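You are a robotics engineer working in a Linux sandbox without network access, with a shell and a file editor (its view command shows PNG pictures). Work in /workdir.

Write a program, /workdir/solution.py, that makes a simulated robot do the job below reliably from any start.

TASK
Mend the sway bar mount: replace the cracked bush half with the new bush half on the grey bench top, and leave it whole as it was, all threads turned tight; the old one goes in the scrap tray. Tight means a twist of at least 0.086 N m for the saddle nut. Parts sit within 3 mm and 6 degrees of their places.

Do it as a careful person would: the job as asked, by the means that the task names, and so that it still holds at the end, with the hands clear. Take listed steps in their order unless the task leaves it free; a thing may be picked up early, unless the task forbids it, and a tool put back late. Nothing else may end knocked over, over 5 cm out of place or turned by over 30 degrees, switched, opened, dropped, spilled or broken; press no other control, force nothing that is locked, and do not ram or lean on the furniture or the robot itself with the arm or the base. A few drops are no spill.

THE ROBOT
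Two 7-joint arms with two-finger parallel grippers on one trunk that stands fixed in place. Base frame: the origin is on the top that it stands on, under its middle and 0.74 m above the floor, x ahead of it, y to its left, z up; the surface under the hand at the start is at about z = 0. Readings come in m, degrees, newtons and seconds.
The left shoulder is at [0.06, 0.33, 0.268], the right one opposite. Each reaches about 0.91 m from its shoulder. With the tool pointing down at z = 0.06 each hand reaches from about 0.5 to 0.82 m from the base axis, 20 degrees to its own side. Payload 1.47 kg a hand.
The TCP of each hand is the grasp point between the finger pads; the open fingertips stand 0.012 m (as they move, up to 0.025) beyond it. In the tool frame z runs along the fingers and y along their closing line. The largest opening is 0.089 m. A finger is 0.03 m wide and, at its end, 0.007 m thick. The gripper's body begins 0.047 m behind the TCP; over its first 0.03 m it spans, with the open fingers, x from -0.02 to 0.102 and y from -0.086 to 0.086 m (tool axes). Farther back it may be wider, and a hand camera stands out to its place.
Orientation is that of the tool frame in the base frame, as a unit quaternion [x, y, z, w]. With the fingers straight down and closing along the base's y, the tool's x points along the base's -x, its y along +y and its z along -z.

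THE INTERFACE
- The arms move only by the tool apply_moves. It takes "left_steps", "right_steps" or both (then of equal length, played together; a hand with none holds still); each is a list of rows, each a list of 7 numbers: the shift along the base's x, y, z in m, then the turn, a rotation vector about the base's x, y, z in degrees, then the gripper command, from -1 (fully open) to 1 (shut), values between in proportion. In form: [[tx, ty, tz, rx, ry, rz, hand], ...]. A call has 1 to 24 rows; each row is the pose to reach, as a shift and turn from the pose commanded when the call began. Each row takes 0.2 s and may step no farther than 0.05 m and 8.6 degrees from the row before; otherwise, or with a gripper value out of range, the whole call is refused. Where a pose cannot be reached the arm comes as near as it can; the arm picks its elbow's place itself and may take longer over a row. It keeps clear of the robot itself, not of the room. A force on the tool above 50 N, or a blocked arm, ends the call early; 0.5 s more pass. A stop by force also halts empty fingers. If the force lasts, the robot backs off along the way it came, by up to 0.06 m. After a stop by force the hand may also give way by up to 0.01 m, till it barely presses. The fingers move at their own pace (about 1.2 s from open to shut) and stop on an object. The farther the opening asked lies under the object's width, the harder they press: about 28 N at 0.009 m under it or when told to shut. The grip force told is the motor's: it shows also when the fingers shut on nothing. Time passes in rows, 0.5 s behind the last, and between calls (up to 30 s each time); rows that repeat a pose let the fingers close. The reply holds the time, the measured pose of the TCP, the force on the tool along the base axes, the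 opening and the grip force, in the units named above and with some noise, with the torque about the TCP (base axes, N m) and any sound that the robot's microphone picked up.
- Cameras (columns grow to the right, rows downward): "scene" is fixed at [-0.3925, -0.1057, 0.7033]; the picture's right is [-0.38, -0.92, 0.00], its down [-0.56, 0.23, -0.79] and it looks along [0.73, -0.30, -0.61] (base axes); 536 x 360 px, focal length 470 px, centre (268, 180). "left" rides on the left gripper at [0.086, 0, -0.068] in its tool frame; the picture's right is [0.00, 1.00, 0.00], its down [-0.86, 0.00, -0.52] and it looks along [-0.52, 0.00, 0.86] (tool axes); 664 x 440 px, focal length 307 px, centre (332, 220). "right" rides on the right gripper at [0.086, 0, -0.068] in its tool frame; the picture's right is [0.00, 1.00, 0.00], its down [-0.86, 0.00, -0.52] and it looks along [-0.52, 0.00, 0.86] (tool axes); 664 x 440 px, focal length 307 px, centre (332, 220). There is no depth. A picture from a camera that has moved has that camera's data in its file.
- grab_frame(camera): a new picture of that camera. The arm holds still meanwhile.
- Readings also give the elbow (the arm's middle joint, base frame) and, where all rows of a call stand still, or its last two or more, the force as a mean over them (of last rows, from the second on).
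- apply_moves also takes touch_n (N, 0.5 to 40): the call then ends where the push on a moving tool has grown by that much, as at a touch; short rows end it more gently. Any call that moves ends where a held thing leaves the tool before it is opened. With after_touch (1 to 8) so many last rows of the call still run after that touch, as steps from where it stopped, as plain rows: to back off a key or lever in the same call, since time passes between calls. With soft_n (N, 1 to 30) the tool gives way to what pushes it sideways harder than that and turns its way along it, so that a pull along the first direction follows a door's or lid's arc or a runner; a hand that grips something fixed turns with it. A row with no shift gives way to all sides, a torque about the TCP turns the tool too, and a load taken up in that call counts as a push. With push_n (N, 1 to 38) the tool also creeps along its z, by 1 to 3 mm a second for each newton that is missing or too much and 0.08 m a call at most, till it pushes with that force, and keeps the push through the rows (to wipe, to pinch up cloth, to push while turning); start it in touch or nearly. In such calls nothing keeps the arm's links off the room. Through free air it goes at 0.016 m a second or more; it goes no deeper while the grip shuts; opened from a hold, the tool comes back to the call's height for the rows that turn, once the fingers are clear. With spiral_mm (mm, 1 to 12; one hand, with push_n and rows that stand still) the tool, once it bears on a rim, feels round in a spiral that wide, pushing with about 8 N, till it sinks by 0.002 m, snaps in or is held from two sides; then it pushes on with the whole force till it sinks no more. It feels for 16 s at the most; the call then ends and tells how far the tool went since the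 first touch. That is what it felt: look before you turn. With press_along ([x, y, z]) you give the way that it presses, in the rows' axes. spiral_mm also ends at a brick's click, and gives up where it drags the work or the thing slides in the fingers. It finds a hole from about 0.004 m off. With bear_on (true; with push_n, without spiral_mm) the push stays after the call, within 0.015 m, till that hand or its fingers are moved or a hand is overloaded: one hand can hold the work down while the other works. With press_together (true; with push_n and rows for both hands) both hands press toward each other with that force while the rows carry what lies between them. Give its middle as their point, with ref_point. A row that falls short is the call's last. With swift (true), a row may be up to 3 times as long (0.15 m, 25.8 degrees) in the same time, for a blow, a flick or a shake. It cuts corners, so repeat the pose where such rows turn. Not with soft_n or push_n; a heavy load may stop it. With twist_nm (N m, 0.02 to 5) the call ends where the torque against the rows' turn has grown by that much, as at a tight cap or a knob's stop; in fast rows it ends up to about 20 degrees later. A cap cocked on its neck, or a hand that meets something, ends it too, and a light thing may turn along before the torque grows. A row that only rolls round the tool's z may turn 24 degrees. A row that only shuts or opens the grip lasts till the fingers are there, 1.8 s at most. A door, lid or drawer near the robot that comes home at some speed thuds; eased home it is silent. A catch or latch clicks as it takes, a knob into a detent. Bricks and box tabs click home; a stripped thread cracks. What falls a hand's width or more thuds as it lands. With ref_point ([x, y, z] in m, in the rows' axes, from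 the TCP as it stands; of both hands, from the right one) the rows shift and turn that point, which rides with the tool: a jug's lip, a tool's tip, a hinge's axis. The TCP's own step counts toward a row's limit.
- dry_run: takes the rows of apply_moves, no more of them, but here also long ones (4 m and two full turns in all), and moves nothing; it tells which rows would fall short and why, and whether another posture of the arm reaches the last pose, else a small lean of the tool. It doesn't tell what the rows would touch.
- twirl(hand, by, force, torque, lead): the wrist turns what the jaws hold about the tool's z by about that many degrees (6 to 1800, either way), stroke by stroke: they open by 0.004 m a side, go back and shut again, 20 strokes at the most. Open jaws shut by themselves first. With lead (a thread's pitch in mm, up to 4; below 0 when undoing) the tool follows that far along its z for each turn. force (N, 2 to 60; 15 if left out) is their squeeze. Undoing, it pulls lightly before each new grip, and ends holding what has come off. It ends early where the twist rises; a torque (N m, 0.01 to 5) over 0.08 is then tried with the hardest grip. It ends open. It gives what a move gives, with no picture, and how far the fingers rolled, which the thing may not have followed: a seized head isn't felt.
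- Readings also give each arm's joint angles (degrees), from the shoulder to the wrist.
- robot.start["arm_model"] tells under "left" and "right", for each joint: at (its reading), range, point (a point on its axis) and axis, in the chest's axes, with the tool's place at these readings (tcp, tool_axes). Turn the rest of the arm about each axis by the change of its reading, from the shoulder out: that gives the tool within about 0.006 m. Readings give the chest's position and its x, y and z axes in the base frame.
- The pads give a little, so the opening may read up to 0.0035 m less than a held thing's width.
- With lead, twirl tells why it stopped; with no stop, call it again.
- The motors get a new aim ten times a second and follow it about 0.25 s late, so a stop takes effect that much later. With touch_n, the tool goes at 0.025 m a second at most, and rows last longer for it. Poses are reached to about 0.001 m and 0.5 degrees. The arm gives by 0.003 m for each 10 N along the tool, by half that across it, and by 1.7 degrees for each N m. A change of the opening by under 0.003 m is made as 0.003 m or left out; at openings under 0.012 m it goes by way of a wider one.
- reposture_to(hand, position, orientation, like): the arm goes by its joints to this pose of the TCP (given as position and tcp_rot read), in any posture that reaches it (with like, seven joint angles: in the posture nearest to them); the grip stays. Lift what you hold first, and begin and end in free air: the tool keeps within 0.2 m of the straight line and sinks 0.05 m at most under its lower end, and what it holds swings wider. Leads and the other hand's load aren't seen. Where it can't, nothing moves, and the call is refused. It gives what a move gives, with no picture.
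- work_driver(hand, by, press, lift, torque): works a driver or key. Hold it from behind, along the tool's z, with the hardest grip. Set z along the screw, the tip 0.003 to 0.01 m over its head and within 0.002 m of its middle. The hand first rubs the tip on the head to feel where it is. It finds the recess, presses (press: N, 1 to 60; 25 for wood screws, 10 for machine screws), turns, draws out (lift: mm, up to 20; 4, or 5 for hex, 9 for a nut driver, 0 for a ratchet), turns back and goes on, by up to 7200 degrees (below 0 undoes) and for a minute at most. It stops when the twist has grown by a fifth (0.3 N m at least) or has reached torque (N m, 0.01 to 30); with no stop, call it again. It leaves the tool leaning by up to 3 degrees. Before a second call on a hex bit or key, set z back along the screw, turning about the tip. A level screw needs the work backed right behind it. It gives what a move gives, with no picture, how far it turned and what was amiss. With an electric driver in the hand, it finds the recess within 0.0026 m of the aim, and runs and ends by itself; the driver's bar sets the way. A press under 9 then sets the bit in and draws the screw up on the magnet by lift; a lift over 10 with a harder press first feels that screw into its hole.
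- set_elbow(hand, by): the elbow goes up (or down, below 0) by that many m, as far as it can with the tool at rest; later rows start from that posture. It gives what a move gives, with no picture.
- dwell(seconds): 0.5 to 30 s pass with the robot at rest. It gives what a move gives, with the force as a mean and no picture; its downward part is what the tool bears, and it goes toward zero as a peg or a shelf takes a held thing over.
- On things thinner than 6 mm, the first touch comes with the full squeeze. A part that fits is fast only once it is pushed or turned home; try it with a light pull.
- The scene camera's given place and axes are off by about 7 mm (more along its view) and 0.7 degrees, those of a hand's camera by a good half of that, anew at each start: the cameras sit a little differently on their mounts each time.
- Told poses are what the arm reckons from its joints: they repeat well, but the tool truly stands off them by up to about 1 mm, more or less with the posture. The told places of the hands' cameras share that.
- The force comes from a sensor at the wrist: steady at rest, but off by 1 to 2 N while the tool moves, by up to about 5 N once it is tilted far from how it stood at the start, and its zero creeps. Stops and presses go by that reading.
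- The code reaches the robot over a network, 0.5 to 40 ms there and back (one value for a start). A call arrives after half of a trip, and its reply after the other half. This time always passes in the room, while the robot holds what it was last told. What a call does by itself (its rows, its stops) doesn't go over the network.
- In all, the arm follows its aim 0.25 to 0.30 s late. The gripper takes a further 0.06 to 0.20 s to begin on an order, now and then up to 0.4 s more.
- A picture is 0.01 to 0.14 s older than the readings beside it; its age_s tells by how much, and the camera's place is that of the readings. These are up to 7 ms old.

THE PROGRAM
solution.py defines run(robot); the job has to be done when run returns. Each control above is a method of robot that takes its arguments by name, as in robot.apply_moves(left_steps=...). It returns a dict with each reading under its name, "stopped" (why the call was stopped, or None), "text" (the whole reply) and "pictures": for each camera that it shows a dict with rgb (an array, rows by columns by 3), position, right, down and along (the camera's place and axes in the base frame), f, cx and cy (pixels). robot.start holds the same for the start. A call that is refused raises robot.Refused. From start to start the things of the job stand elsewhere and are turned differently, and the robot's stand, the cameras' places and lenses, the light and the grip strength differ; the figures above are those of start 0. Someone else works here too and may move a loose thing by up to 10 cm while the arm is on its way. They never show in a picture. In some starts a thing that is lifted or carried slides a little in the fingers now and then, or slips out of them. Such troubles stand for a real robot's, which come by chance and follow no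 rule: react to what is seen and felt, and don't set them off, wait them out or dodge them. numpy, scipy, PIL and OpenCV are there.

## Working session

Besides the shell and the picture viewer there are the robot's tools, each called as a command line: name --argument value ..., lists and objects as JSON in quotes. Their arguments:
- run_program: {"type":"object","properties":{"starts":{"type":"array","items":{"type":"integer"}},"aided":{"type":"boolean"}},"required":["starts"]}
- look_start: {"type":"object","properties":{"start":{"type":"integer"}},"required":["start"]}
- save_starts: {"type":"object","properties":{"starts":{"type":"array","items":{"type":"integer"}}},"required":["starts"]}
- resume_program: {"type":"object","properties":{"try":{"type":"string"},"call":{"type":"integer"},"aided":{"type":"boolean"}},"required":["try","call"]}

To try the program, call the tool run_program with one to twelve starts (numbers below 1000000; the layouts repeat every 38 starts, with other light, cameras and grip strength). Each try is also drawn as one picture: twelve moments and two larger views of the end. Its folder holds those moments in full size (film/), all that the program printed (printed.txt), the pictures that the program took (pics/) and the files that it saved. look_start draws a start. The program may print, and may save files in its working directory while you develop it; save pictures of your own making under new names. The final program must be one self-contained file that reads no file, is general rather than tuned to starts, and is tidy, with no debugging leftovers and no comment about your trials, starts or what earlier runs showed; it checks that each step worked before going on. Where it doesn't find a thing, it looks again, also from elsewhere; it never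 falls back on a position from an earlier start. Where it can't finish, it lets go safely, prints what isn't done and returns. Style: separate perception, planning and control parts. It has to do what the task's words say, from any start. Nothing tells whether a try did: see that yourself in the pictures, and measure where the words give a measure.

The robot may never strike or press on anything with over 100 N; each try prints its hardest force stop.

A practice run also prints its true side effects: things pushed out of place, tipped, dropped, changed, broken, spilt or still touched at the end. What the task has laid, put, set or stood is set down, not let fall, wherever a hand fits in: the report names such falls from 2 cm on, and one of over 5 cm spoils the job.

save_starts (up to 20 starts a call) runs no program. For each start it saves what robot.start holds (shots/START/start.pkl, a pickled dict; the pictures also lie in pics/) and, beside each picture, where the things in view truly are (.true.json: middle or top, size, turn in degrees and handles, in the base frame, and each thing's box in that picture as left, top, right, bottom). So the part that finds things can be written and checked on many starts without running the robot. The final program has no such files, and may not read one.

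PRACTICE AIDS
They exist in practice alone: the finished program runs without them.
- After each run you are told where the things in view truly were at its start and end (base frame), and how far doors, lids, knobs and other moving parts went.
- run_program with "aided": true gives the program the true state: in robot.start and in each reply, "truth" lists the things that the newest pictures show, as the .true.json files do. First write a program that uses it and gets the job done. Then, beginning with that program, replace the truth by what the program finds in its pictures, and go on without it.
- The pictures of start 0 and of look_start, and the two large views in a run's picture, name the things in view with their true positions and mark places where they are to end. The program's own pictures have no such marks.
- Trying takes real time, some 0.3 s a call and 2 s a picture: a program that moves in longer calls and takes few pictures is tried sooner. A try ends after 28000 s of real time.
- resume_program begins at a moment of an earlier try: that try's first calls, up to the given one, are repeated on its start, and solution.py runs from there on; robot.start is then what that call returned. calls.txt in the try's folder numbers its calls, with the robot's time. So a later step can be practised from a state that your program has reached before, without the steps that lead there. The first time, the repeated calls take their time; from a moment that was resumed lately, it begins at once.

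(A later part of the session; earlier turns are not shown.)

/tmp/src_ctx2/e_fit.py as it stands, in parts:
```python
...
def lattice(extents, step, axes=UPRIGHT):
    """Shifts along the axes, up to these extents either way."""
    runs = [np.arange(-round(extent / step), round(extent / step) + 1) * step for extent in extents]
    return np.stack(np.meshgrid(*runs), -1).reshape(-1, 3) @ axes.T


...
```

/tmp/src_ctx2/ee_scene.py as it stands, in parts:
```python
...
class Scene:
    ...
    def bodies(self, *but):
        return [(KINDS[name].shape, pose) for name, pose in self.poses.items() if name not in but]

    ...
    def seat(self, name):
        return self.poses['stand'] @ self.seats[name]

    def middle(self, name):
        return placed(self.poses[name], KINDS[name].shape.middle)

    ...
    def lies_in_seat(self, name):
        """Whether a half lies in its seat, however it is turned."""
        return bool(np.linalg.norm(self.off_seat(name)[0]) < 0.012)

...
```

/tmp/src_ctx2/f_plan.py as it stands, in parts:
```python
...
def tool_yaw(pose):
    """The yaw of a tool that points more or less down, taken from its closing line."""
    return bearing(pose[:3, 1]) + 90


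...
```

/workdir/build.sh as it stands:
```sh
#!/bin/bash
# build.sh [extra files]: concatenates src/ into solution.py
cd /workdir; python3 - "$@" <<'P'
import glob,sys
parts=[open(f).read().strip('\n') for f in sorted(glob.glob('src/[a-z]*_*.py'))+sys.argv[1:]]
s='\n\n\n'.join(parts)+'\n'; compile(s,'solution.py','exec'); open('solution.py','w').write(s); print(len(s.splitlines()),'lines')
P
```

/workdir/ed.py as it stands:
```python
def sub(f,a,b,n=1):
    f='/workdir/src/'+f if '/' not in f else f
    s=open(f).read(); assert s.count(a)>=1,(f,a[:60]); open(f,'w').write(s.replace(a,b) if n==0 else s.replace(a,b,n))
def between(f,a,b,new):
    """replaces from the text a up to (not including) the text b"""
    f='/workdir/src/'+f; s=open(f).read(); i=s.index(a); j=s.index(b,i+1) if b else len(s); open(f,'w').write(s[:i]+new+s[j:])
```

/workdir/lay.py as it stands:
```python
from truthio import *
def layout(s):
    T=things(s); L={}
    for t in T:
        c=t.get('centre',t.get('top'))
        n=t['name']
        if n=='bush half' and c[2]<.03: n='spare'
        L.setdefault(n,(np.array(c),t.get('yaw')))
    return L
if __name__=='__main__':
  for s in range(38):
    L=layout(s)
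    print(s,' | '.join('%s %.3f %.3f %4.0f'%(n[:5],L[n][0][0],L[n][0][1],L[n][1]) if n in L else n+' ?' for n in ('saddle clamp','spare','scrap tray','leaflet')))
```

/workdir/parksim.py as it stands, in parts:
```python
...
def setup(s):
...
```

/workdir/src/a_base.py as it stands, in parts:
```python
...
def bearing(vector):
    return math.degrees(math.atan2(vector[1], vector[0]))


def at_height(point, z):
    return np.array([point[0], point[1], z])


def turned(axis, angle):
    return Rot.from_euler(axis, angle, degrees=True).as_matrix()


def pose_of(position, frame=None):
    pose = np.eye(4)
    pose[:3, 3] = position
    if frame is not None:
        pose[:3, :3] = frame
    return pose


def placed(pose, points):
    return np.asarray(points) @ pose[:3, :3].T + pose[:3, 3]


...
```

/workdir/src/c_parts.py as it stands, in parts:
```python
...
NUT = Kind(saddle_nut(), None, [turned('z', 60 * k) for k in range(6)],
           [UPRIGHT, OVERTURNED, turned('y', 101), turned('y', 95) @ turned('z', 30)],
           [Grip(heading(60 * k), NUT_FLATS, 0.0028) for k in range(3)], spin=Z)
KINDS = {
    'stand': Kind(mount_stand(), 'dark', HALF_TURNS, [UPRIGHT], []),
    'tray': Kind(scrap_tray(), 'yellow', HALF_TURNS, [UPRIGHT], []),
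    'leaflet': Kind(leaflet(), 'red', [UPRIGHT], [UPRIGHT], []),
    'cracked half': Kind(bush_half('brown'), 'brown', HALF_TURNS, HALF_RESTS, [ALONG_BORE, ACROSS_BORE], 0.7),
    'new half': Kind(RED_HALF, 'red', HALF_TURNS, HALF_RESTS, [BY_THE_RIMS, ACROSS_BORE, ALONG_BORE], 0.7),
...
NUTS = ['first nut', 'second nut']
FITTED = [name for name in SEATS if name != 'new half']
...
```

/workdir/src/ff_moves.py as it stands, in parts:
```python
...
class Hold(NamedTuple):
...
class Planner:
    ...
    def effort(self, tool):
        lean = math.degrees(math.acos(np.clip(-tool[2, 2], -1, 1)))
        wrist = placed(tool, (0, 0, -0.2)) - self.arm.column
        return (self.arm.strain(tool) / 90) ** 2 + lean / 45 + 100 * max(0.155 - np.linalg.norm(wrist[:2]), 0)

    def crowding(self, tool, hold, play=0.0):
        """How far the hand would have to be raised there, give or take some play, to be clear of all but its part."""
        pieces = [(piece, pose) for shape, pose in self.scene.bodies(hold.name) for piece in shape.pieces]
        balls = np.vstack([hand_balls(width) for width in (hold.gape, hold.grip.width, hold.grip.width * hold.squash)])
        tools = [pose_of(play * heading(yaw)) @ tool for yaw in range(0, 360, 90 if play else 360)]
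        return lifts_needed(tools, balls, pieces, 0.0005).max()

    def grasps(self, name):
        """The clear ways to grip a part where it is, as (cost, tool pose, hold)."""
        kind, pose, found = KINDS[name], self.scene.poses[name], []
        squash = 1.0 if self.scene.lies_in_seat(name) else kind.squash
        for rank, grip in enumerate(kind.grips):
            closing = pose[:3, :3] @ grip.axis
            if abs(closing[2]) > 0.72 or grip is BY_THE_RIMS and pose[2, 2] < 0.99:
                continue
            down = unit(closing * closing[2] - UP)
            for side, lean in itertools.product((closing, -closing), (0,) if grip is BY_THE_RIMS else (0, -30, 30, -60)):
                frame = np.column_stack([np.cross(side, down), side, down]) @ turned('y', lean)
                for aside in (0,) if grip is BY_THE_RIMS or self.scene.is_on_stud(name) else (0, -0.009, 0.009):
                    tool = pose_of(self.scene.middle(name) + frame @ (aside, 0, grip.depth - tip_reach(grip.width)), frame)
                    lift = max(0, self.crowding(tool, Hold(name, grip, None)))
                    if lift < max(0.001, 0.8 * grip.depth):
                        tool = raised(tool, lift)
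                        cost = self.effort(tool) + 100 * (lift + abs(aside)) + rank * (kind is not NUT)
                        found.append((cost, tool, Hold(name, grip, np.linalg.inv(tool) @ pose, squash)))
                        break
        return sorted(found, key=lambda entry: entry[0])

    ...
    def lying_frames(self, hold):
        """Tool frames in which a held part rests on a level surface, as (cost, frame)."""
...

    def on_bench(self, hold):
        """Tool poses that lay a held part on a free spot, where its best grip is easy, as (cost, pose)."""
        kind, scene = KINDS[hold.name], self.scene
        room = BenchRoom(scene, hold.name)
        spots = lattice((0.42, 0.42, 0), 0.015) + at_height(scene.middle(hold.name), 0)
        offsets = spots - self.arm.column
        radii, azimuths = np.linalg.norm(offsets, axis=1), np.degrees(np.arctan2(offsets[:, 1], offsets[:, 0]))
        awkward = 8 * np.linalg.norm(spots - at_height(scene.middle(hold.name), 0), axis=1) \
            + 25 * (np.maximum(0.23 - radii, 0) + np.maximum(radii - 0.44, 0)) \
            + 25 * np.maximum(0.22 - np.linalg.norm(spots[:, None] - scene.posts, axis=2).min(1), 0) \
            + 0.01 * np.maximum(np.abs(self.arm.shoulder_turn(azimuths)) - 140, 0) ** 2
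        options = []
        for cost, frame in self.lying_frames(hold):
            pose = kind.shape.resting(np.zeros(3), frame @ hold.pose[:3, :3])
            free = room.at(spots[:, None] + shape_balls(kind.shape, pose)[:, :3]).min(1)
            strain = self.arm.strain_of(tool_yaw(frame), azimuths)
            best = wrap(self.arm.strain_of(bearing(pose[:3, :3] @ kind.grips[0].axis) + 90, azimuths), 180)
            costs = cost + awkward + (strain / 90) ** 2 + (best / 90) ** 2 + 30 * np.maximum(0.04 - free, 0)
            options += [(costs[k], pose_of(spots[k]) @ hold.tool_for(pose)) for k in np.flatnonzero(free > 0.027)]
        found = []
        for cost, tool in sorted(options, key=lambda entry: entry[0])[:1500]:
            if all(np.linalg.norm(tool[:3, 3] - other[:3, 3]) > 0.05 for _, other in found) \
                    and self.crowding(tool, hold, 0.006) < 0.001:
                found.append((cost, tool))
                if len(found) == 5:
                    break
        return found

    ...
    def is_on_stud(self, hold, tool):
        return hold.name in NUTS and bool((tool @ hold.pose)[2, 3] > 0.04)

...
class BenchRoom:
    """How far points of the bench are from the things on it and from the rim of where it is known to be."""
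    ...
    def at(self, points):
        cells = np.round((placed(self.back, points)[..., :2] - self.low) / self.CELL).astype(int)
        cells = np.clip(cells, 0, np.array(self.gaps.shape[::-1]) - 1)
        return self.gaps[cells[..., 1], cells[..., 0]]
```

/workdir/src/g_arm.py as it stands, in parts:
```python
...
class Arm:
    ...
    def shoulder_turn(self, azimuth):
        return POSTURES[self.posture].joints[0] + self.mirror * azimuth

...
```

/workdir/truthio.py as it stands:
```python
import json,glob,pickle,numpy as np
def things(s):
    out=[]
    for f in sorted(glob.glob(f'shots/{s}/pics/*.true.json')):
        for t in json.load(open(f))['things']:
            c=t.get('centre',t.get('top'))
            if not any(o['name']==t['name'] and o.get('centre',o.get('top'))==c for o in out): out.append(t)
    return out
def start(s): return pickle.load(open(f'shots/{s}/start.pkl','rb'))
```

View /tmp/park0.png

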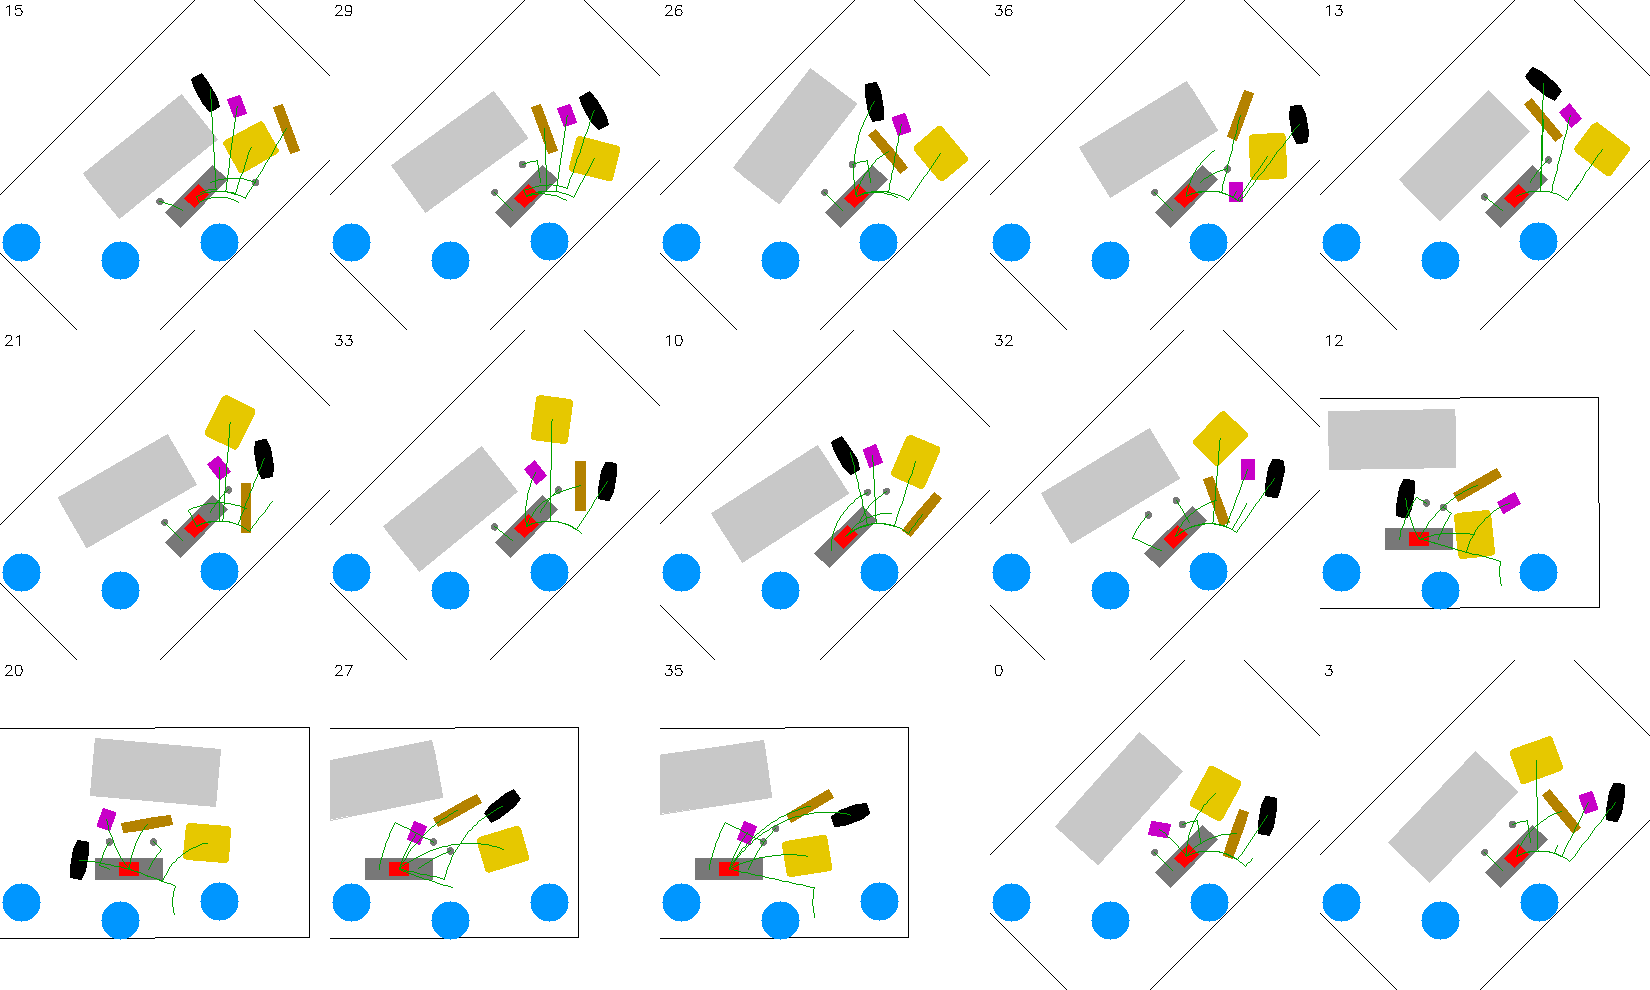

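```bash
cd /workdir && python3 - <<'P'
from ed import *
sub('ff_moves.py',"""        squash = 1.0 if self.scene.lies_in_seat(name) else kind.squash
""","""        seated = self.scene.lies_in_seat(name)
""")
sub('ff_moves.py',"""                        cost = self.effort(tool) + 100 * (lift + abs(aside)) + rank * (kind is not NUT)
                        found.append((cost, tool, Hold(name, grip, np.linalg.inv(tool) @ pose, squash)))
""","""                        cost = self.effort(tool) + 100 * (lift + abs(aside)) + rank * (kind is not NUT) + seated * abs(lean) / 6
                        found.append((cost, tool, Hold(name, grip, np.linalg.inv(tool) @ pose, 1.0 if seated else kind.squash)))
""")
between('ff_moves.py','    def on_bench(self, hold):','        options = []\n        for cost, frame in self.lying_frames(hold):\n            pose = kind','''    def awkwardness(self, spots):
        """The cost of bench spots that are near a post or the leaflet, or at the end of the arm's range."""
        offsets = spots - self.arm.column
        radii, azimuths = np.linalg.norm(offsets, axis=1), np.degrees(np.arctan2(offsets[:, 1], offsets[:, 0]))
        shortfalls = [0.23 - radii, radii - 0.44, 0.22 - np.linalg.norm(spots[:, None] - self.scene.posts, axis=2).min(1)]
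        if 'leaflet' in self.scene.poses:
            local = placed(np.linalg.inv(self.scene.poses['leaflet']), spots)[:, :2]
            shortfalls.append(0.12 - np.linalg.norm(np.maximum(np.abs(local) - (0.21, 0.07), 0), axis=1))
        overturn = np.maximum(np.abs(self.arm.shoulder_turn(azimuths)) - 140, 0)
        return 25 * np.maximum(shortfalls, 0).sum(0) + 0.01 * overturn ** 2

    def on_bench(self, hold):
        """Tool poses that lay a held part on a free spot, where its best grip is easy, as (cost, pose)."""
        kind, room = KINDS[hold.name], BenchRoom(self.scene, hold.name)
        shifts = lattice((0.42, 0.42, 0), 0.015)
        spots = shifts + at_height(self.scene.middle(hold.name), 0)
        awkward = 8 * np.linalg.norm(shifts, axis=1) + self.awkwardness(spots)
        usable = (room.at(spots) > 0.027) & (awkward < 12)
        spots, awkward = spots[usable], awkward[usable]
        azimuths = np.array([bearing(spot - self.arm.column) for spot in spots])
''')
P
timeout 560 python3 parksim.py 15 29 26 36 13 21 33 10 32 12 20 27 35 0 3
```

```text
15 fir r0.23 a-31 h95 | sec r0.29 a-38 h80 | cla r0.44 a-31 h89 | upp r0.46 a-8 h82 | bar r0.51 a-36 h74 | cra r0.33 a-19 h74 | new r0.17 a26 h74 8s
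29 fir r0.24 a50 h87 | sec r0.29 a-3 h81 | cla r0.44 a-2 h89 | upp r0.44 a-16 h82 | bar r0.47 a-26 h74 | cra r0.32 a-29 h74 | new r0.17 a26 h75 6s
26 fir r0.25 a48 h86 | sec r0.27 a19 h81 | cla r0.30 a-6 h90 | upp r0.40 a-11 h83 | bar r0.47 a-17 h74 | cra r0.36 a-35 h73 | new r0.17 a26 h75 6s
36 fir r0.24 a50 h87 | sec r0.25 a-14 h80 | cla r0.44 a-18 h89 | upp r0.19 a-28 h84 | bar r0.49 a-37 h74 | cra r0.35 a-35 h74 | new r0.17 a26 h74 8s
13 fir r0.29 a-6 h95 | sec r0.24 a-15 h81 | cla r0.44 a-8 h89 | upp r0.47 a-17 h82 | bar r0.49 a-31 h74 | cra r0.37 a-34 h73 | new r0.17 a26 h74 5s
21 fir r0.24 a50 h87 | sec r0.28 a-7 h81 | cla r0.23 a-23 h90 | upp r0.35 a-5 h83 | bar r0.41 a-22 h74 | cra r0.50 a-4 h73 | new r0.17 a26 h74 5s
33 fir r0.30 a0 h95 | sec r0.26 a-10 h81 | cla r0.32 a-19 h89 | upp r0.36 a-36 h82 | bar r0.38 a5 h74 | cra r0.51 a-1 h73 | new r0.17 a26 h74 6s
10 fir r0.27 a-2 h95 | sec r0.33 a1 h80 | cla r0.24 a-37 h89 | upp r0.42 a3 h82 | bar r0.42 a-36 h70 | cra r0.39 a-18 h73 | new r0.16 a43 h74 8s
32 fir r0.24 a-2 h95 | sec r0.30 a-2 h80 | cla r0.38 a-30 h89 | upp r0.34 a-17 h83 | bar r0.26 a51 h76 | cra r0.45 a-5 h73 | new r0.16 a43 h74 6s
12 fir r0.44 a59 h86 | sec r0.38 a56 h83 | cla r0.33 a35 h89 | upp r0.23 a22 h82 | bar r0.41 a23 h74 | cra r0.25 a60 h74 | new r0.41 a75 h74 9s
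20 fir r0.42 a61 h80 | sec r0.30 a48 h82 | cla r0.35 a43 h91 | upp r0.48 a77 h84 | bar r0.49 a60 h75 | cra r0.20 a11 h74 | new r0.32 a70 h74 9s
27 fir r0.43 a63 h85 | sec r0.37 a63 h80 | cla r0.39 a45 h89 | upp r0.50 a62 h85 | bar r0.44 a31 h74 | cra r0.23 a41 h73 | new r0.51 a78 h74 7s
35 fir r0.43 a63 h85 | sec r0.42 a55 h81 | cla r0.39 a36 h89 | upp r0.50 a62 h85 | bar r0.31 a18 h74 | cra r0.28 a58 h74 | new r0.51 a78 h74 7s
0 fir r0.25 a48 h86 | sec r0.27 a19 h81 | cla r0.24 a-22 h90 | upp r0.29 a34 h85 | bar r0.35 a-34 h74 | cra r0.36 a-3 h74 | new r0.17 a26 h74 5s
3 fir r0.25 a48 h86 | sec r0.28 a-7 h81 | cla r0.32 a-19 h89 | upp r0.36 a-36 h82 | bar r0.44 a-22 h74 | cra r0.47 a1 h73 | new r0.17 a26 h74 4s
```

```bash
cd /workdir && python3 - <<'P'
from ed import *
sub('ff_moves.py',"""        for shape, pose in self.scene.bodies(hold.name) for piece""","",0) if False else None
sub('ff_moves.py',"""        pieces = [(piece, pose) for shape, pose in self.scene.bodies(hold.name) for piece in shape.pieces]
""","""        known_clear = FITTED if self.scene.is_on_stud(hold.name) and tool[2, 2] < -0.99 else []
        pieces = [(piece, pose) for shape, pose in self.scene.bodies(hold.name, *known_clear) for piece in shape.pieces]
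""") if False else None
P
python3 - <<'P'
import sys; sys.path.insert(0,'/workdir')
from parksim import *
for s in (0,27):
    arm,sc,pl=setup(s)
    for n in NUTS:
        for dy in (-4,0,4):
            sc.poses[n]=sc.seat(n)@pose_of((0,0,0),turned('z',dy))
            print(s,n,dy,[(round(tool_yaw(t)),round(1000*t[2,3],1)) for c,t,h in pl.grasps(n) if t[2,2]<-.99])
P
```

```text
0 first nut -4 [(-19, np.float64(82.6)), (-79, np.float64(82.6)), (101, np.float64(82.6)), (161, np.float64(82.6))]
0 first nut 0 [(-15, np.float64(82.6)), (-75, np.float64(82.6)), (105, np.float64(82.6)), (165, np.float64(82.6))]
0 first nut 4 [(-11, np.float64(82.6)), (-71, np.float64(82.6)), (109, np.float64(82.6)), (169, np.float64(82.6))]
0 second nut -4 [(-79, np.float64(82.6)), (-19, np.float64(82.6)), (161, np.float64(82.6)), (101, np.float64(82.6))]
0 second nut 0 [(-75, np.float64(82.6)), (-15, np.float64(82.6)), (165, np.float64(82.6)), (105, np.float64(82.6))]
0 second nut 4 [(-71, np.float64(82.6)), (-11, np.float64(82.6)), (169, np.float64(82.6)), (109, np.float64(82.6))]
27 first nut -4 [(56, np.float64(82.6)), (116, np.float64(82.6)), (-64, np.float64(82.6)), (236, np.float64(82.6))]
27 first nut 0 [(60, np.float64(82.6)), (120, np.float64(82.6)), (-60, np.float64(82.6)), (240, np.float64(82.6))]
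27 first nut 4 [(64, np.float64(82.6)), (124, np.float64(82.6)), (-56, np.float64(82.6)), (244, np.float64(82.6))]
27 second nut -4 [(56, np.float64(82.6)), (116, np.float64(82.6)), (-64, np.float64(82.6)), (236, np.float64(82.6))]
27 second nut 0 [(60, np.float64(82.6)), (120, np.float64(82.6)), (-60, np.float64(82.6)), (240, np.float64(82.6))]
27 second nut 4 [(64, np.float64(82.6)), (124, np.float64(82.6)), (-56, np.float64(82.6)), (244, np.float64(82.6))]
```

```bash
cd /workdir && ./build.sh devnote.py && cat > lg.sh <<'E'
#!/bin/bash
# lg.sh RUN_start [from-pattern] [width]: condensed log
grep -v "^pic" runs/$1*/log.txt | sed -n "/${2:-STEP}/,\$p" | sed -E 's/right hand would fall short: //; s/the arm would meet //; s/\(1 is at the shoulder\)//; s/; (no clear|another posture).*//; s/row (([0-9]+, ){2})([0-9]+, )+/row \1../' | cut -c1-${3:-170} | awk '{k=$1" "$2" "$3" "$4" "$5; if(k!=p || $1!="no:")print; p=k}'
E
chmod +x lg.sh; grep -B3 -A2 MISHAP runs/035_start3/log.txt | cut -c1-250; ./lg.sh 035_start0 "STEP fit the new" | head -70
```

```text
2038 lines
pic t=318.9 real=370
held bar [ 0.1071 -0.1039  0.0336] y-20.5 t0.5 e0.87 c1.00 n177 s0.91 0.0608 [-0.0, 0.1, 0.3, 4.9, -2.1, 4.3]
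!! short None ['row 5 (row 5: joint 1 at its end (1 is at the shoulder); short by 0.003 m and 0.0 degrees)']
MISHAP a move ended as short
no: [0.1367, -0.0891, 0.0628] 48 right hand would fall short: row 6 (row 6: joint 1 at its end (1 is at the shoulder); short by 0.011 m and 1.0 degrees; another posture of the arm reaches the last pose)
pic t=325.1 real=383
STEP fit the new half 356.3 9
new half [ 0.2036 -0.4765  0.0285] y84.6 t0.0 e0.84 c1.00 n186 s0.89
new half [ 0.204  -0.4765  0.0283] y84.8 t0.0 e0.85 c1.00 n186 s0.90
grip new half 0.0403 25.0 [-0.4, 0.4, 3.3] -79.7758 [0.3, -0.8, 1.3]
held new half [ 0.2114 -0.2555  0.1019] y-45.1 t0.4 e0.81 c0.92 n122 s0.84 0.04 [-0.8, 0.0, 0.1, 0.4, 4.7, -1.0]
stand [ 2.123e-01 -2.550e-01 -1.000e-04] y-45.1 t0.1 e0.63 c0.98 n392 s0.75
offset [-0.1046, 0.0427, -0.1205, 0.2238, 0.1007, 0.4406]
down done [0.3002, -0.1381, -0.159] [0.0, -0.1, -0.4]
held new half [ 0.2128 -0.2551  0.0596] y-45.1 t0.5 e0.84 c0.87 n122 s0.85 0.04 [-0.1, 0.0, 0.0, 2.0, 2.7, -2.1]
stand [ 2.121e-01 -2.552e-01 -1.000e-04] y-45.0 t0.1 e0.63 c0.98 n325 s0.75
offset [-0.3, -0.1, -0.1, -0.1, 0.0, 1.7]
in line [0.6, 0.5, 11.1] [0.4896, -0.1134, -0.1065]
measured new half [ 0.2128 -0.2549  0.0489] y-44.8 t1.4 e0.81 c0.99 n329 s0.87 [0.4, 0.7, 0.2] [1.3, -0.7, 0.3]
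STEP fit the bar 391.9 10
bar [ 0.3466 -0.5244  0.0227] y-100.5 t9.5 e0.74 c1.00 n189 s0.83
grip bar 0.0608 27.8 [-0.1, 0.1, 2.7] -5.7834 [0.4, -0.6, 0.9]
held bar [ 0.2121 -0.2551  0.0924] y-44.4 t2.4 e0.74 c1.00 n166 s0.83 0.0608 [-0.1, -0.3, 0.2, 2.7, 0.2, -9.4]
stand [ 2.123e-01 -2.550e-01  1.000e-04] y-45.1 t0.1 e0.79 c0.87 n301 s0.82
offset [-0.1, 0.2, 0.1, -0.5, -0.5, 1.1]
down touch [-0.1191, -0.2244, 0.1247] [-0.4, 0.2, -3.0]
measured bar [ 0.2116 -0.2544  0.0462] y-44.9 t15.9 e0.82 c0.98 n462 s0.88 [-1.0, -0.1, -1.9] [-0.1, -18.3, 0.1]
MISHAP the bar does not sit right
bar [ 0.2117 -0.2542  0.0462] y-45.0 t17.5 e0.79 c0.99 n211 s0.86
grip bar 0.0613 28.0 [-0.9, -0.3, 4.5] -11.9914 [0.7, 0.2, 1.2]
held bar [ 0.213  -0.2548  0.0934] y-44.8 t2.2 e0.79 c0.98 n209 s0.85 0.0608 [0.2, 0.0, 0.1, 1.3, -1.9, -2.2]
stand [ 0.2129 -0.2557  0.    ] y-45.1 t0.2 e0.77 c0.97 n266 s0.84
offset [0.6, -0.6, 0.0, -0.8, 0.2, 0.4]
down touch [-0.3, 0.5, 1.6] [0.5, 0.1, -4.3]
measured bar [ 0.2126 -0.2544  0.0461] y-45.1 t5.8 e0.82 c0.99 n469 s0.88 [-0.3, 0.6, -2.0] [-0.2, 3.3, 0.0]
STEP fit the upper half 450.1 11
upper half [ 0.2886 -0.1495 -0.0003] y99.7 t180.0 e0.81 c1.00 n177 s0.88
grip upper half 0.0403 24.7 [-0.0, 0.8, 2.6] 31.3879 [0.6, 0.0, 1.3]
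held upper half [ 0.2132 -0.2559  0.0806] y134.6 t179.6 e0.87 c0.91 n124 s0.89 0.04 [0.0, -0.0, 0.1, 0.5, 0.8, 0.7]
stand [ 2.123e-01 -2.552e-01 -1.000e-04] y-45.2 t0.1 e0.66 c0.94 n567 s0.76
offset [-0.1, -0.1, -0.1, 0.5, -0.3, -1.0]
down touch [0.7, 0.1, 12.2] [-0.5, 0.1, 0.9]
measured upper half [ 0.2131 -0.2546  0.0459] y134.8 t178.9 e0.73 c0.99 n293 s0.82 [0.5, 0.8, -2.8] [0.3, 1.2, -0.1]
STEP fit the clamp 475.2 12
clamp [ 2.871e-01 -4.199e-01  1.000e-04] y160.3 t0.0 e0.87 c0.99 n310 s0.91
grip clamp 0.0692 27.5 [-0.2, 0.1, 1.4] -28.0878 [-0.3075, 0.018, -0.1544]
held clamp [ 0.2126 -0.2559  0.0872] y-44.8 t0.7 e0.82 c0.99 n279 s0.88 0.0692 [-0.3, 0.1, -0.1, 0.1, 5.1, -0.7]
stand [ 2.124e-01 -2.553e-01 -1.000e-04] y-45.2 t0.1 e0.71 c0.95 n642 s0.79
offset [0.1, -0.2, -0.1, 0.2, 0.6, -0.7]
down touch [-0.1, -0.7, 0.6] [-0.2, -0.1, -1.6]
measured clamp [ 0.2135 -0.255   0.0494] y-44.9 t0.4 e0.82 c0.99 n454 s0.87 [0.7, 0.7, 0.4] [0.3342, -0.1829, 0.2407]
STEP tighten the first nut 506.4 13
first nut [ 0.2112 -0.1336 -0.    ] y57.5 t0.0 e0.76 c0.76 n127 s0.76
grip first nut 0.0171 27.6 [0.01, -0.16, 0.41] -24.9165 [-0.2661, 0.2107, -0.3357]
held first nut [ 0.1658 -0.2076  0.0825] y-165.3 t0.1 e0.77 c0.77 n74 s0.77 0.0171 [0.1, -0.1, 0.0, 0.1, -1.0, -3.3]
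stand [ 0.2126 -0.255   0.    ] y-45.0 t0.2 e0.73 c0.99 n584 s0.82
offset [0.2, 0.1, 0.0, -2.0, 1.6, 2.1]
down touch [-0.5, 0.1, 7.7] [0.3, 0.2, 0.8]
pull 4.8 -5.59
stroke 7.5201 0.01 [0.3, -0.6, 0.3]
stroke 7.0201 0.02 [-3.9, 0.0, 0.7]
stroke 6.5201 0.02 [-3.1, -0.3, 1.1]
stroke 6.0201 0.0 [0.3, -0.5, 0.3]
stroke 5.5201 0.03 [-3.8, 0.4, 1.0]
stroke 5.0201 0.0 [0.5, -0.1, 0.3]
stroke 4.5201 0.0 [0.4, -0.5, 0.8]
stroke 4.0201 0.02 [-2.7, 0.8, 0.4]
stroke 3.5201 0.01 [0.3, -0.1, 0.5]
stroke 3.0201 0.0 [0.3, 0.4, 0.7]
stroke 2.5201 0.0 [0.5, 0.7, 0.5]
stroke 2.0201 0.02 [-3.0, -0.1, 1.1]
stroke done 1.5201 0.0 0.0 [0.6, 1.2, -3.7]
stroke twist 1.0201 0.0 -0.15 [0.6, 0.0, 0.4]
twists [0.0, 0.0, 0.17, 0.22]
first nut [ 0.1657 -0.2079  0.0537] y-73.2 t0.1 e0.77 c0.77 n128 s0.77
STEP tighten the second nut 612.2 14
```

run_program --starts '[15,27,12,20,35,29]'

```text
start 15: the program ran to its end; ended at 802 s after 416 calls; force stops 0; side effects: none; picture: runs/037_start15/film.png
truly, at the start (base frame, m): bush half middle [0.193, -0.396, 0.014], turned 58.0 degrees; bar stub middle [0.212, -0.255, 0.048], turned -45.0 degrees; bush half middle [0.212, -0.255, 0.063], turned -45.0 degrees; saddle clamp middle [0.212, -0.255, 0.066], turned -45.0 degrees; saddle nut middle [0.165, -0.208, 0.061], turned -45.0 degrees; saddle nut middle [0.259, -0.301, 0.061], turned -45.0 degrees; cracked bush half middle [0.212, -0.255, 0.034], turned -45.0 degrees; tray top [0.376, -0.437, 0.004], turned -61.0 degrees; leaflet middle [0.344, -0.101, 0.133], turned -51.0 degrees; scrap tray middle [0.376, -0.437, 0.015], turned -61.0 degrees
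truly, at the end (base frame, m): bush half middle [0.212, -0.254, 0.034], turned 135.0 degrees; bar stub middle [0.212, -0.254, 0.047], turned -45.0 degrees; bush half middle [0.213, -0.255, 0.061], turned -45.0 degrees; saddle clamp middle [0.213, -0.254, 0.066], turned -45.0 degrees; saddle nut middle [0.165, -0.208, 0.061], turned 101.0 degrees; saddle nut middle [0.259, -0.301, 0.061], turned -80.0 degrees; cracked bush half middle [0.375, -0.429, 0.018], turned -80.0 degrees; tray top [0.376, -0.437, 0.004], turned -61.0 degrees; leaflet middle [0.344, -0.101, 0.133], turned -51.0 degrees; scrap tray middle [0.376, -0.437, 0.015], turned -61.0 degrees
MISHAP the bar does not sit right
MISHAP the bar does not sit right
The mount is mended.

start 27: the program ran to its end; ended at 94 s after 105 calls; force stops 0; side effects: none; picture: runs/037_start27/film.png
truly, at the start (base frame, m): bush half middle [0.109, -0.007, 0.014], turned -107.0 degrees; bar stub middle [0.17, 0.17, 0.048], turned -90.0 degrees; bush half middle [0.17, 0.17, 0.063], turned -90.0 degrees; saddle clamp middle [0.17, 0.17, 0.066], turned -90.0 degrees; saddle nut middle [0.17, 0.236, 0.061], turned -90.0 degrees; saddle nut middle [0.17, 0.104, 0.061], turned -90.0 degrees; tray top [0.236, -0.177, 0.004], turned -73.0 degrees; leaflet middle [0.464, 0.248, 0.133], turned -79.0 degrees; scrap tray middle [0.236, -0.177, 0.015], turned -73.0 degrees
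truly, at the end (base frame, m): bush half middle [0.109, -0.007, 0.014], turned -107.0 degrees; bar stub middle [0.17, 0.17, 0.048], turned -90.0 degrees; bush half middle [0.17, 0.17, 0.063], turned -90.0 degrees; saddle clamp middle [0.17, 0.17, 0.066], turned -90.0 degrees; saddle nut middle [0.17, 0.236, 0.061], turned -90.0 degrees; saddle nut middle [0.17, 0.104, 0.061], turned -90.0 degrees; cracked bush half middle [0.17, 0.17, 0.034], turned -90.0 degrees; tray top [0.236, -0.177, 0.004], turned -73.0 degrees; leaflet middle [0.464, 0.248, 0.133], turned -79.0 degrees; scrap tray middle [0.236, -0.177, 0.015], turned -73.0 degrees
MISHAP the mount does not show well enough
MISHAP the mount does not show well enough
MISHAP the mount does not show well enough
MISHAP the mount does not show well enough
MISHAP the mount does not show well enough
MISHAP the mount does not show well enough
MISHAP the mount does not show well enough
MISHAP the mount does not show well enough
Stopped: the mount does not show well enough. Not done: measure the mount; take the first nut off; take the second nut off; take the clamp off; take the upper half off; take the bar off; lay the cracked half in the tray; fit the new half; fit the bar; fit the upper half; fit the clamp; tighten the first nut; tighten the second nut; check the mount.

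start 12: the program ran to its end; ended at 539 s after 398 calls; force stops 0; side effects: none; picture: runs/037_start12/film.png
truly, at the start (base frame, m): bush half middle [0.015, -0.206, 0.014], turned 133.0 degrees; bar stub middle [0.17, 0.07, 0.048], turned -90.0 degrees; bush half middle [0.17, 0.07, 0.063], turned -90.0 degrees; saddle clamp middle [0.17, 0.07, 0.066], turned -90.0 degrees; saddle nut middle [0.17, 0.136, 0.061], turned -90.0 degrees; saddle nut middle [0.17, 0.004, 0.061], turned -90.0 degrees; tray top [0.185, -0.115, 0.004], turned -174.0 degrees; leaflet middle [0.502, 0.159, 0.133], turned -89.0 degrees; scrap tray middle [0.185, -0.115, 0.015], turned -174.0 degrees
truly, at the end (base frame, m): bush half middle [0.015, -0.206, 0.014], turned 133.0 degrees; bar stub middle [0.306, 0.114, 0.023], turned -120.0 degrees; bush half middle [0.41, -0.186, 0.014], turned -80.0 degrees; saddle clamp middle [0.319, -0.14, 0.017], turned -80.0 degrees; saddle nut middle [0.29, 0.047, 0.007], turned 165.0 degrees; saddle nut middle [0.274, -0.011, 0.007], turned -180.0 degrees; cracked bush half middle [0.182, -0.121, 0.018], turned -120.0 degrees; tray top [0.185, -0.114, 0.004], turned -174.0 degrees
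Stopped: the new half is out of reach. Not done: fit the new half; fit the bar; fit the upper half; fit the clamp; tighten the first nut; tighten the second nut; check the mount.

start 20: the program ran to its end; ended at 614 s after 483 calls; force stops 0; side effects: none; picture: runs/037_start20/film.png
truly, at the start (base frame, m): bush half middle [0.018, -0.182, 0.014], turned -31.0 degrees; bar stub middle [0.17, -0.03, 0.048], turned -90.0 degrees; bush half middle [0.17, -0.03, 0.063], turned -90.0 degrees; saddle clamp middle [0.17, -0.03, 0.066], turned -90.0 degrees; saddle nut middle [0.17, 0.036, 0.061], turned -90.0 degrees; saddle nut middle [0.17, -0.096, 0.061], turned -90.0 degrees; tray top [0.256, -0.291, 0.004], turned -95.0 degrees; leaflet middle [0.492, -0.118, 0.133], turned -95.0 degrees; scrap tray middle [0.256, -0.291, 0.015], turned -95.0 degrees
truly, at the end (base frame, m): 
MISHAP it left the fingers
Stopped: the new half is out of reach. Not done: fit the new half; fit the bar; fit the upper half; fit the clamp; tighten the first nut; tighten the second nut; check the mount.

start 35: the program ran to its end; ended at 94 s after 105 calls; force stops 0; side effects: none; picture: runs/037_start35/film.png
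truly, at the start (base frame, m): bush half middle [0.008, -0.116, 0.014], turned 118.0 degrees; bar stub middle [0.17, 0.17, 0.048], turned -90.0 degrees; bush half middle [0.17, 0.17, 0.063], turned -90.0 degrees; saddle clamp middle [0.17, 0.17, 0.066], turned -90.0 degrees; tray top [0.213, -0.09, 0.004], turned -81.0 degrees; leaflet middle [0.474, 0.25, 0.133], turned -82.0 degrees; scrap tray middle [0.213, -0.09, 0.015], turned -81.0 degrees
truly, at the end (base frame, m): bush half middle [0.008, -0.116, 0.014], turned 118.0 degrees; bar stub middle [0.17, 0.17, 0.048], turned -90.0 degrees; bush half middle [0.17, 0.17, 0.063], turned -90.0 degrees; saddle clamp middle [0.17, 0.17, 0.066], turned -90.0 degrees; saddle nut middle [0.17, 0.236, 0.061], turned -90.0 degrees; saddle nut middle [0.17, 0.104, 0.061], turned -90.0 degrees; cracked bush half middle [0.17, 0.17, 0.034], turned -90.0 degrees; tray top [0.213, -0.09, 0.004], turned -81.0 degrees; scrap tray middle [0.213, -0.09, 0.015], turned -81.0 degrees; leaflet middle [0.474, 0.25, 0.133], turned -82.0 degrees
MISHAP the mount does not show well enough
MISHAP the mount does not show well enough
MISHAP the mount does not show well enough
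MISHAP the mount does not show well enough
MISHAP the mount does not show well enough
MISHAP the mount does not show well enough
MISHAP the mount does not show well enough
MISHAP the mount does not show well enough
Stopped: the mount does not show well enough. Not done: measure the mount; take the first nut off; take the second nut off; take the clamp off; take the upper half off; take the bar off; lay the cracked half in the tray; fit the new half; fit the bar; fit the upper half; fit the clamp; tighten the first nut; tighten the second nut; check the mount.

start 29: the program ran to its end; ended at 724 s after 351 calls; force stops 0; side effects: none; picture: runs/037_start29/film.png
truly, at the start (base frame, m): bush half middle [0.197, -0.389, 0.014], turned -95.0 degrees; bar stub middle [0.212, -0.255, 0.048], turned -45.0 degrees; bush half middle [0.212, -0.255, 0.063], turned -45.0 degrees; saddle clamp middle [0.212, -0.255, 0.066], turned -45.0 degrees; saddle nut middle [0.165, -0.208, 0.061], turned -45.0 degrees; saddle nut middle [0.259, -0.301, 0.061], turned -45.0 degrees; cracked bush half middle [0.212, -0.255, 0.034], turned -45.0 degrees; tray top [0.337, -0.482, 0.004], turned 76.0 degrees; leaflet middle [0.361, -0.033, 0.133], turned -54.0 degrees; scrap tray middle [0.337, -0.482, 0.015], turned 76.0 degrees
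truly, at the end (base frame, m): bush half middle [0.211, -0.255, 0.034], turned -45.0 degrees; bar stub middle [0.212, -0.254, 0.047], turned -45.0 degrees; bush half middle [0.212, -0.254, 0.061], turned -45.0 degrees; saddle clamp middle [0.213, -0.254, 0.066], turned -45.0 degrees; saddle nut middle [0.165, -0.208, 0.061], turned 104.0 degrees; saddle nut middle [0.259, -0.301, 0.061], turned -16.0 degrees; cracked bush half middle [0.337, -0.481, 0.018], turned -80.0 degrees; tray top [0.337, -0.482, 0.004], turned 76.0 degrees; leaflet middle [0.361, -0.033, 0.133], turned -54.0 degrees; scrap tray middle [0.337, -0.482, 0.015], turned 76.0 degrees
The mount is mended.
```

```bash
cd /workdir; ./lg.sh 037_start27 | head -24; echo; ./lg.sh 037_start12 "STEP fit the new" 130 | head -40; echo;  grep -B6 -A5 "MISHAP" runs/037_start20/log.txt | cut -c1-200
```

```text
STEP find the things 0.0 0
mount [ 1.699e-01  1.697e-01 -1.000e-04] y92.7 t0.0 e0.56 c0.79 n2106 s0.64
leaflet [ 0.4617  0.2515 -0.0053] y-79.5 t0.3 e0.77 c0.61 n195 s0.71
tray [ 0.2384 -0.1689 -0.    ] y109.9 t0.0 e0.58 c0.84 n324 s0.66
new half [ 0.1078 -0.0037  0.0287] y73.1 t0.0 e0.73 c0.95 n181 s0.81
STEP make room 12.4 1
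idle [-58.2, -2.9, 7.9, 70.2, 0.8, 112.7, 157.0] [0.086, 0.3581, 0.563]
STEP measure the mount 12.4 2
no: [0.1699, 0.1697, 0.22] 0 row 13 (row 13: the other arm; short by 0.006 m and 0.0 degrees
no: [0.1699, 0.1697, 0.14] 65 row 1, 2 (row 1: the other arm; short by 0.0 m and 27.0 degrees
no: [0.1699, 0.1697, 0.18] 30 row 1 (row 1: the other arm; short by 0.037 m and 30.0 degrees
view [ 0.165   0.174  -0.0102] y-90.0 t0.4 e0.78 c0.97 n1068 s0.85
view [ 0.1659  0.1663 -0.    ] y-90.0 t0.3 e0.80 c0.98 n876 s0.86
view [ 0.1709  0.1698 -0.    ] y-90.0 t0.2 e0.79 c0.97 n1068 s0.85
view [ 1.707e-01  1.696e-01 -1.000e-04] y-89.9 t0.1 e0.80 c0.98 n875 s0.86
MISHAP the mount does not show well enough
no: [0.1707, 0.1697, 0.22] 0 row 1 (row 1: the other arm; short by 0.072 m and 14.0 degrees
no: [0.1707, 0.1697, 0.14] 65 row 1, 2 (row 1: the other arm; short by 0.0 m and 40.0 degrees
no: [0.1707, 0.1697, 0.18] 30 row 1 (row 1: the other arm; short by 0.037 m and 30.0 degrees
view [ 1.707e-01  1.696e-01 -1.000e-04] y-90.0 t0.0 e0.78 c0.97 n1068 s0.84
view [0.1663 0.1668 0.    ] y-90.0 t0.1 e0.81 c0.98 n925 s0.87
view [ 1.706e-01  1.699e-01 -1.000e-04] y-90.0 t0.1 e0.78 c0.97 n1072 s0.84
view [0.1706 0.1698 0.    ] y-89.9 t0.1 e0.81 c0.98 n924 s0.87
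MISHAP the mount does not show well enough

STEP fit the new half 332.2 9
no: [0.0133, -0.2139, 0.0417] -68 row 2, 3, ..7 (row 2: joint 2, 4 at its end ; short by 0.031 m and 9.0 degrees
no: [0.0133, -0.2139, 0.0417] 112 row 2, 3, ..9 (row 2: joint 2, 4 at its end ; short by 0.031 m and 14.0 degrees
posture elbow left [-133.3, -26.5, 73.6, 94.3, -154.7, -93.2, 90.1]
no: [0.0133, -0.2139, 0.0417] 52 row 1, 2, ..14 (row 1: the robot's body; short by 0.046 m and 4.0 degrees
no: [0.0133, -0.2139, 0.0417] -128 row 1, 3, ..14 (row 1: the robot's body; short by 0.054 m and 11.0 degrees
no: [0.0133, -0.2139, 0.0417] 52 row 1, 2, ..14 (row 1: the robot's body; short by 0.046 m and 4.0 degrees
no: [0.0133, -0.2139, 0.0277] 52 row 1, 2, ..15 (row 1: the robot's body; short by 0.046 m and 4.0 degrees
no: [0.0133, -0.2139, 0.0417] -128 row 1, 3, ..14 (row 1: the robot's body; short by 0.054 m and 11.0 degrees
no: [0.0133, -0.2139, 0.0262] -38 row 1, 2, ..14 (row 1: the robot's body; short by 0.06 m and 4.0 degrees
no: [0.0133, -0.2139, 0.0277] -128 row 1, 3, ..15 (row 1: the robot's body; short by 0.056 m and 11.0 degrees
no: [0.0133, -0.2139, 0.0262] 142 row 1, 2, ..17 (row 1: the robot's body; short by 0.027 m and 6.0 degrees
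no: [0.0133, -0.2139, 0.0417] 52 row 1, 2, ..14 (row 1: the robot's body; short by 0.046 m and 4.0 degrees
no: [0.0133, -0.2139, 0.0417] -128 row 1, 3, ..14 (row 1: the robot's body; short by 0.054 m and 11.0 degrees
no: [0.0133, -0.2139, 0.0417] 52 row 1, 2, ..14 (row 1: the robot's body; short by 0.046 m and 4.0 degrees
no: [0.0133, -0.2139, 0.0277] 52 row 1, 2, ..15 (row 1: the robot's body; short by 0.046 m and 4.0 degrees
no: [0.0133, -0.2139, 0.0417] -128 row 1, 3, ..14 (row 1: the robot's body; short by 0.054 m and 11.0 degrees
no: [0.0133, -0.2139, 0.0262] -38 row 1, 2, ..14 (row 1: the robot's body; short by 0.06 m and 4.0 degrees
no: [0.0133, -0.2139, 0.0277] -128 row 1, 3, ..15 (row 1: the robot's body; short by 0.056 m and 11.0 degrees
no: [0.0133, -0.2139, 0.0262] 142 row 1, 2, ..17 (row 1: the robot's body; short by 0.027 m and 6.0 degrees
no: [0.0133, -0.2139, 0.0417] 52 row 1, 2, ..14 (row 1: the robot's body; short by 0.046 m and 4.0 degrees
no: [0.0133, -0.2139, 0.0417] -128 row 1, 3, ..14 (row 1: the robot's body; short by 0.054 m and 11.0 degrees
no: [0.0133, -0.2139, 0.0417] 52 row 1, 2, ..14 (row 1: the robot's body; short by 0.046 m and 4.0 degrees
no: [0.0133, -0.2139, 0.0277] 52 row 1, 2, ..15 (row 1: the robot's body; short by 0.046 m and 4.0 degrees
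no: [0.0133, -0.2139, 0.0417] -128 row 1, 3, ..14 (row 1: the robot's body; short by 0.054 m and 11.0 degrees
no: [0.0133, -0.2139, 0.0262] -38 row 1, 2, ..14 (row 1: the robot's body; short by 0.06 m and 4.0 degrees
no: [0.0133, -0.2139, 0.0277] -128 row 1, 3, ..15 (row 1: the robot's body; short by 0.056 m and 11.0 degrees
no: [0.0133, -0.2139, 0.0262] 142 row 1, 2, ..17 (row 1: the robot's body; short by 0.027 m and 6.0 degrees
posture plain [-29.6, -29.4, -0.2, 119.3, -0.2, 90.2, 0.2]
no: [0.0133, -0.2139, 0.0417] -68 row 8, 9, ..13 (row 8: joint 2, 4 at its end ; short by 0.02 m and 5.0 degrees
no: [0.0133, -0.2139, 0.0417] 112 row 3, 4, ..13 (row 3: the robot's body; short by 0.016 m and 9.0 degrees
no: [0.0133, -0.2139, 0.0417] -68 row 8, 9, ..13 (row 8: joint 2, 4 at its end ; short by 0.02 m and 5.0 degrees
no: [0.0133, -0.2139, 0.0417] 112 row 3, 4, ..13 (row 3: the robot's body; short by 0.016 m and 9.0 degrees
no: [0.0133, -0.2139, 0.0277] -68 row 9, 10, ..15 (row 9: joint 2, 4 at its end ; short by 0.026 m and 7.0 degrees
no: [0.0133, -0.2139, 0.0262] 22 row 6, 7, ..14 (row 6: the robot's body; short by 0.014 m and 6.0 degrees
no: [0.0133, -0.2139, 0.0277] 112 row 4, 5, ..15 (row 4: the robot's body; short by 0.007 m and 4.0 degrees
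no: [0.0133, -0.2139, 0.0262] -158 row 2, 3, ..14 (row 2: the robot's body; short by 0.008 m and 2.0 degrees
posture elbow left [-133.3, -26.1, 73.8, 94.2, -154.9, -93.2, 90.2]
no: [0.0133, -0.2139, 0.0417] 52 row 1, 2, ..14 (row 1: the robot's body; short by 0.046 m and 4.0 degrees
no: [0.0133, -0.2139, 0.0417] -128 row 1, 3, ..14 (row 1: the robot's body; short by 0.054 m and 11.0 degrees

upper half [ 1.698e-01  1.355e-01 -1.000e-04] y180.0 t180.0 e0.82 c0.99 n177 s0.88
STEP take the bar off 290.6 7
pic t=294.0 real=398
bar [ 0.17   -0.0308  0.048 ] y-90.3 t3.4 e0.78 c1.00 n178 s0.85
grip bar 0.0608 27.4 [0.1, 0.1, 0.8] 20.0758 [-0.4, 0.1, 0.6]
!! lost stopped in row 15 (right hand): the held thing left the tool; the commanded pose is now the measured one []
MISHAP it left the fingers
pic t=311.3 real=422
bar [0.3034 0.088  0.0329] y-114.0 t1.8 e0.37 c0.86 n192 s0.53
pic t=312.9 real=424
found bar [0.3034 0.0828 0.0225] y66.2 t0.0 e0.79 c1.00 n398 s0.86
pic t=316.5 real=429
```

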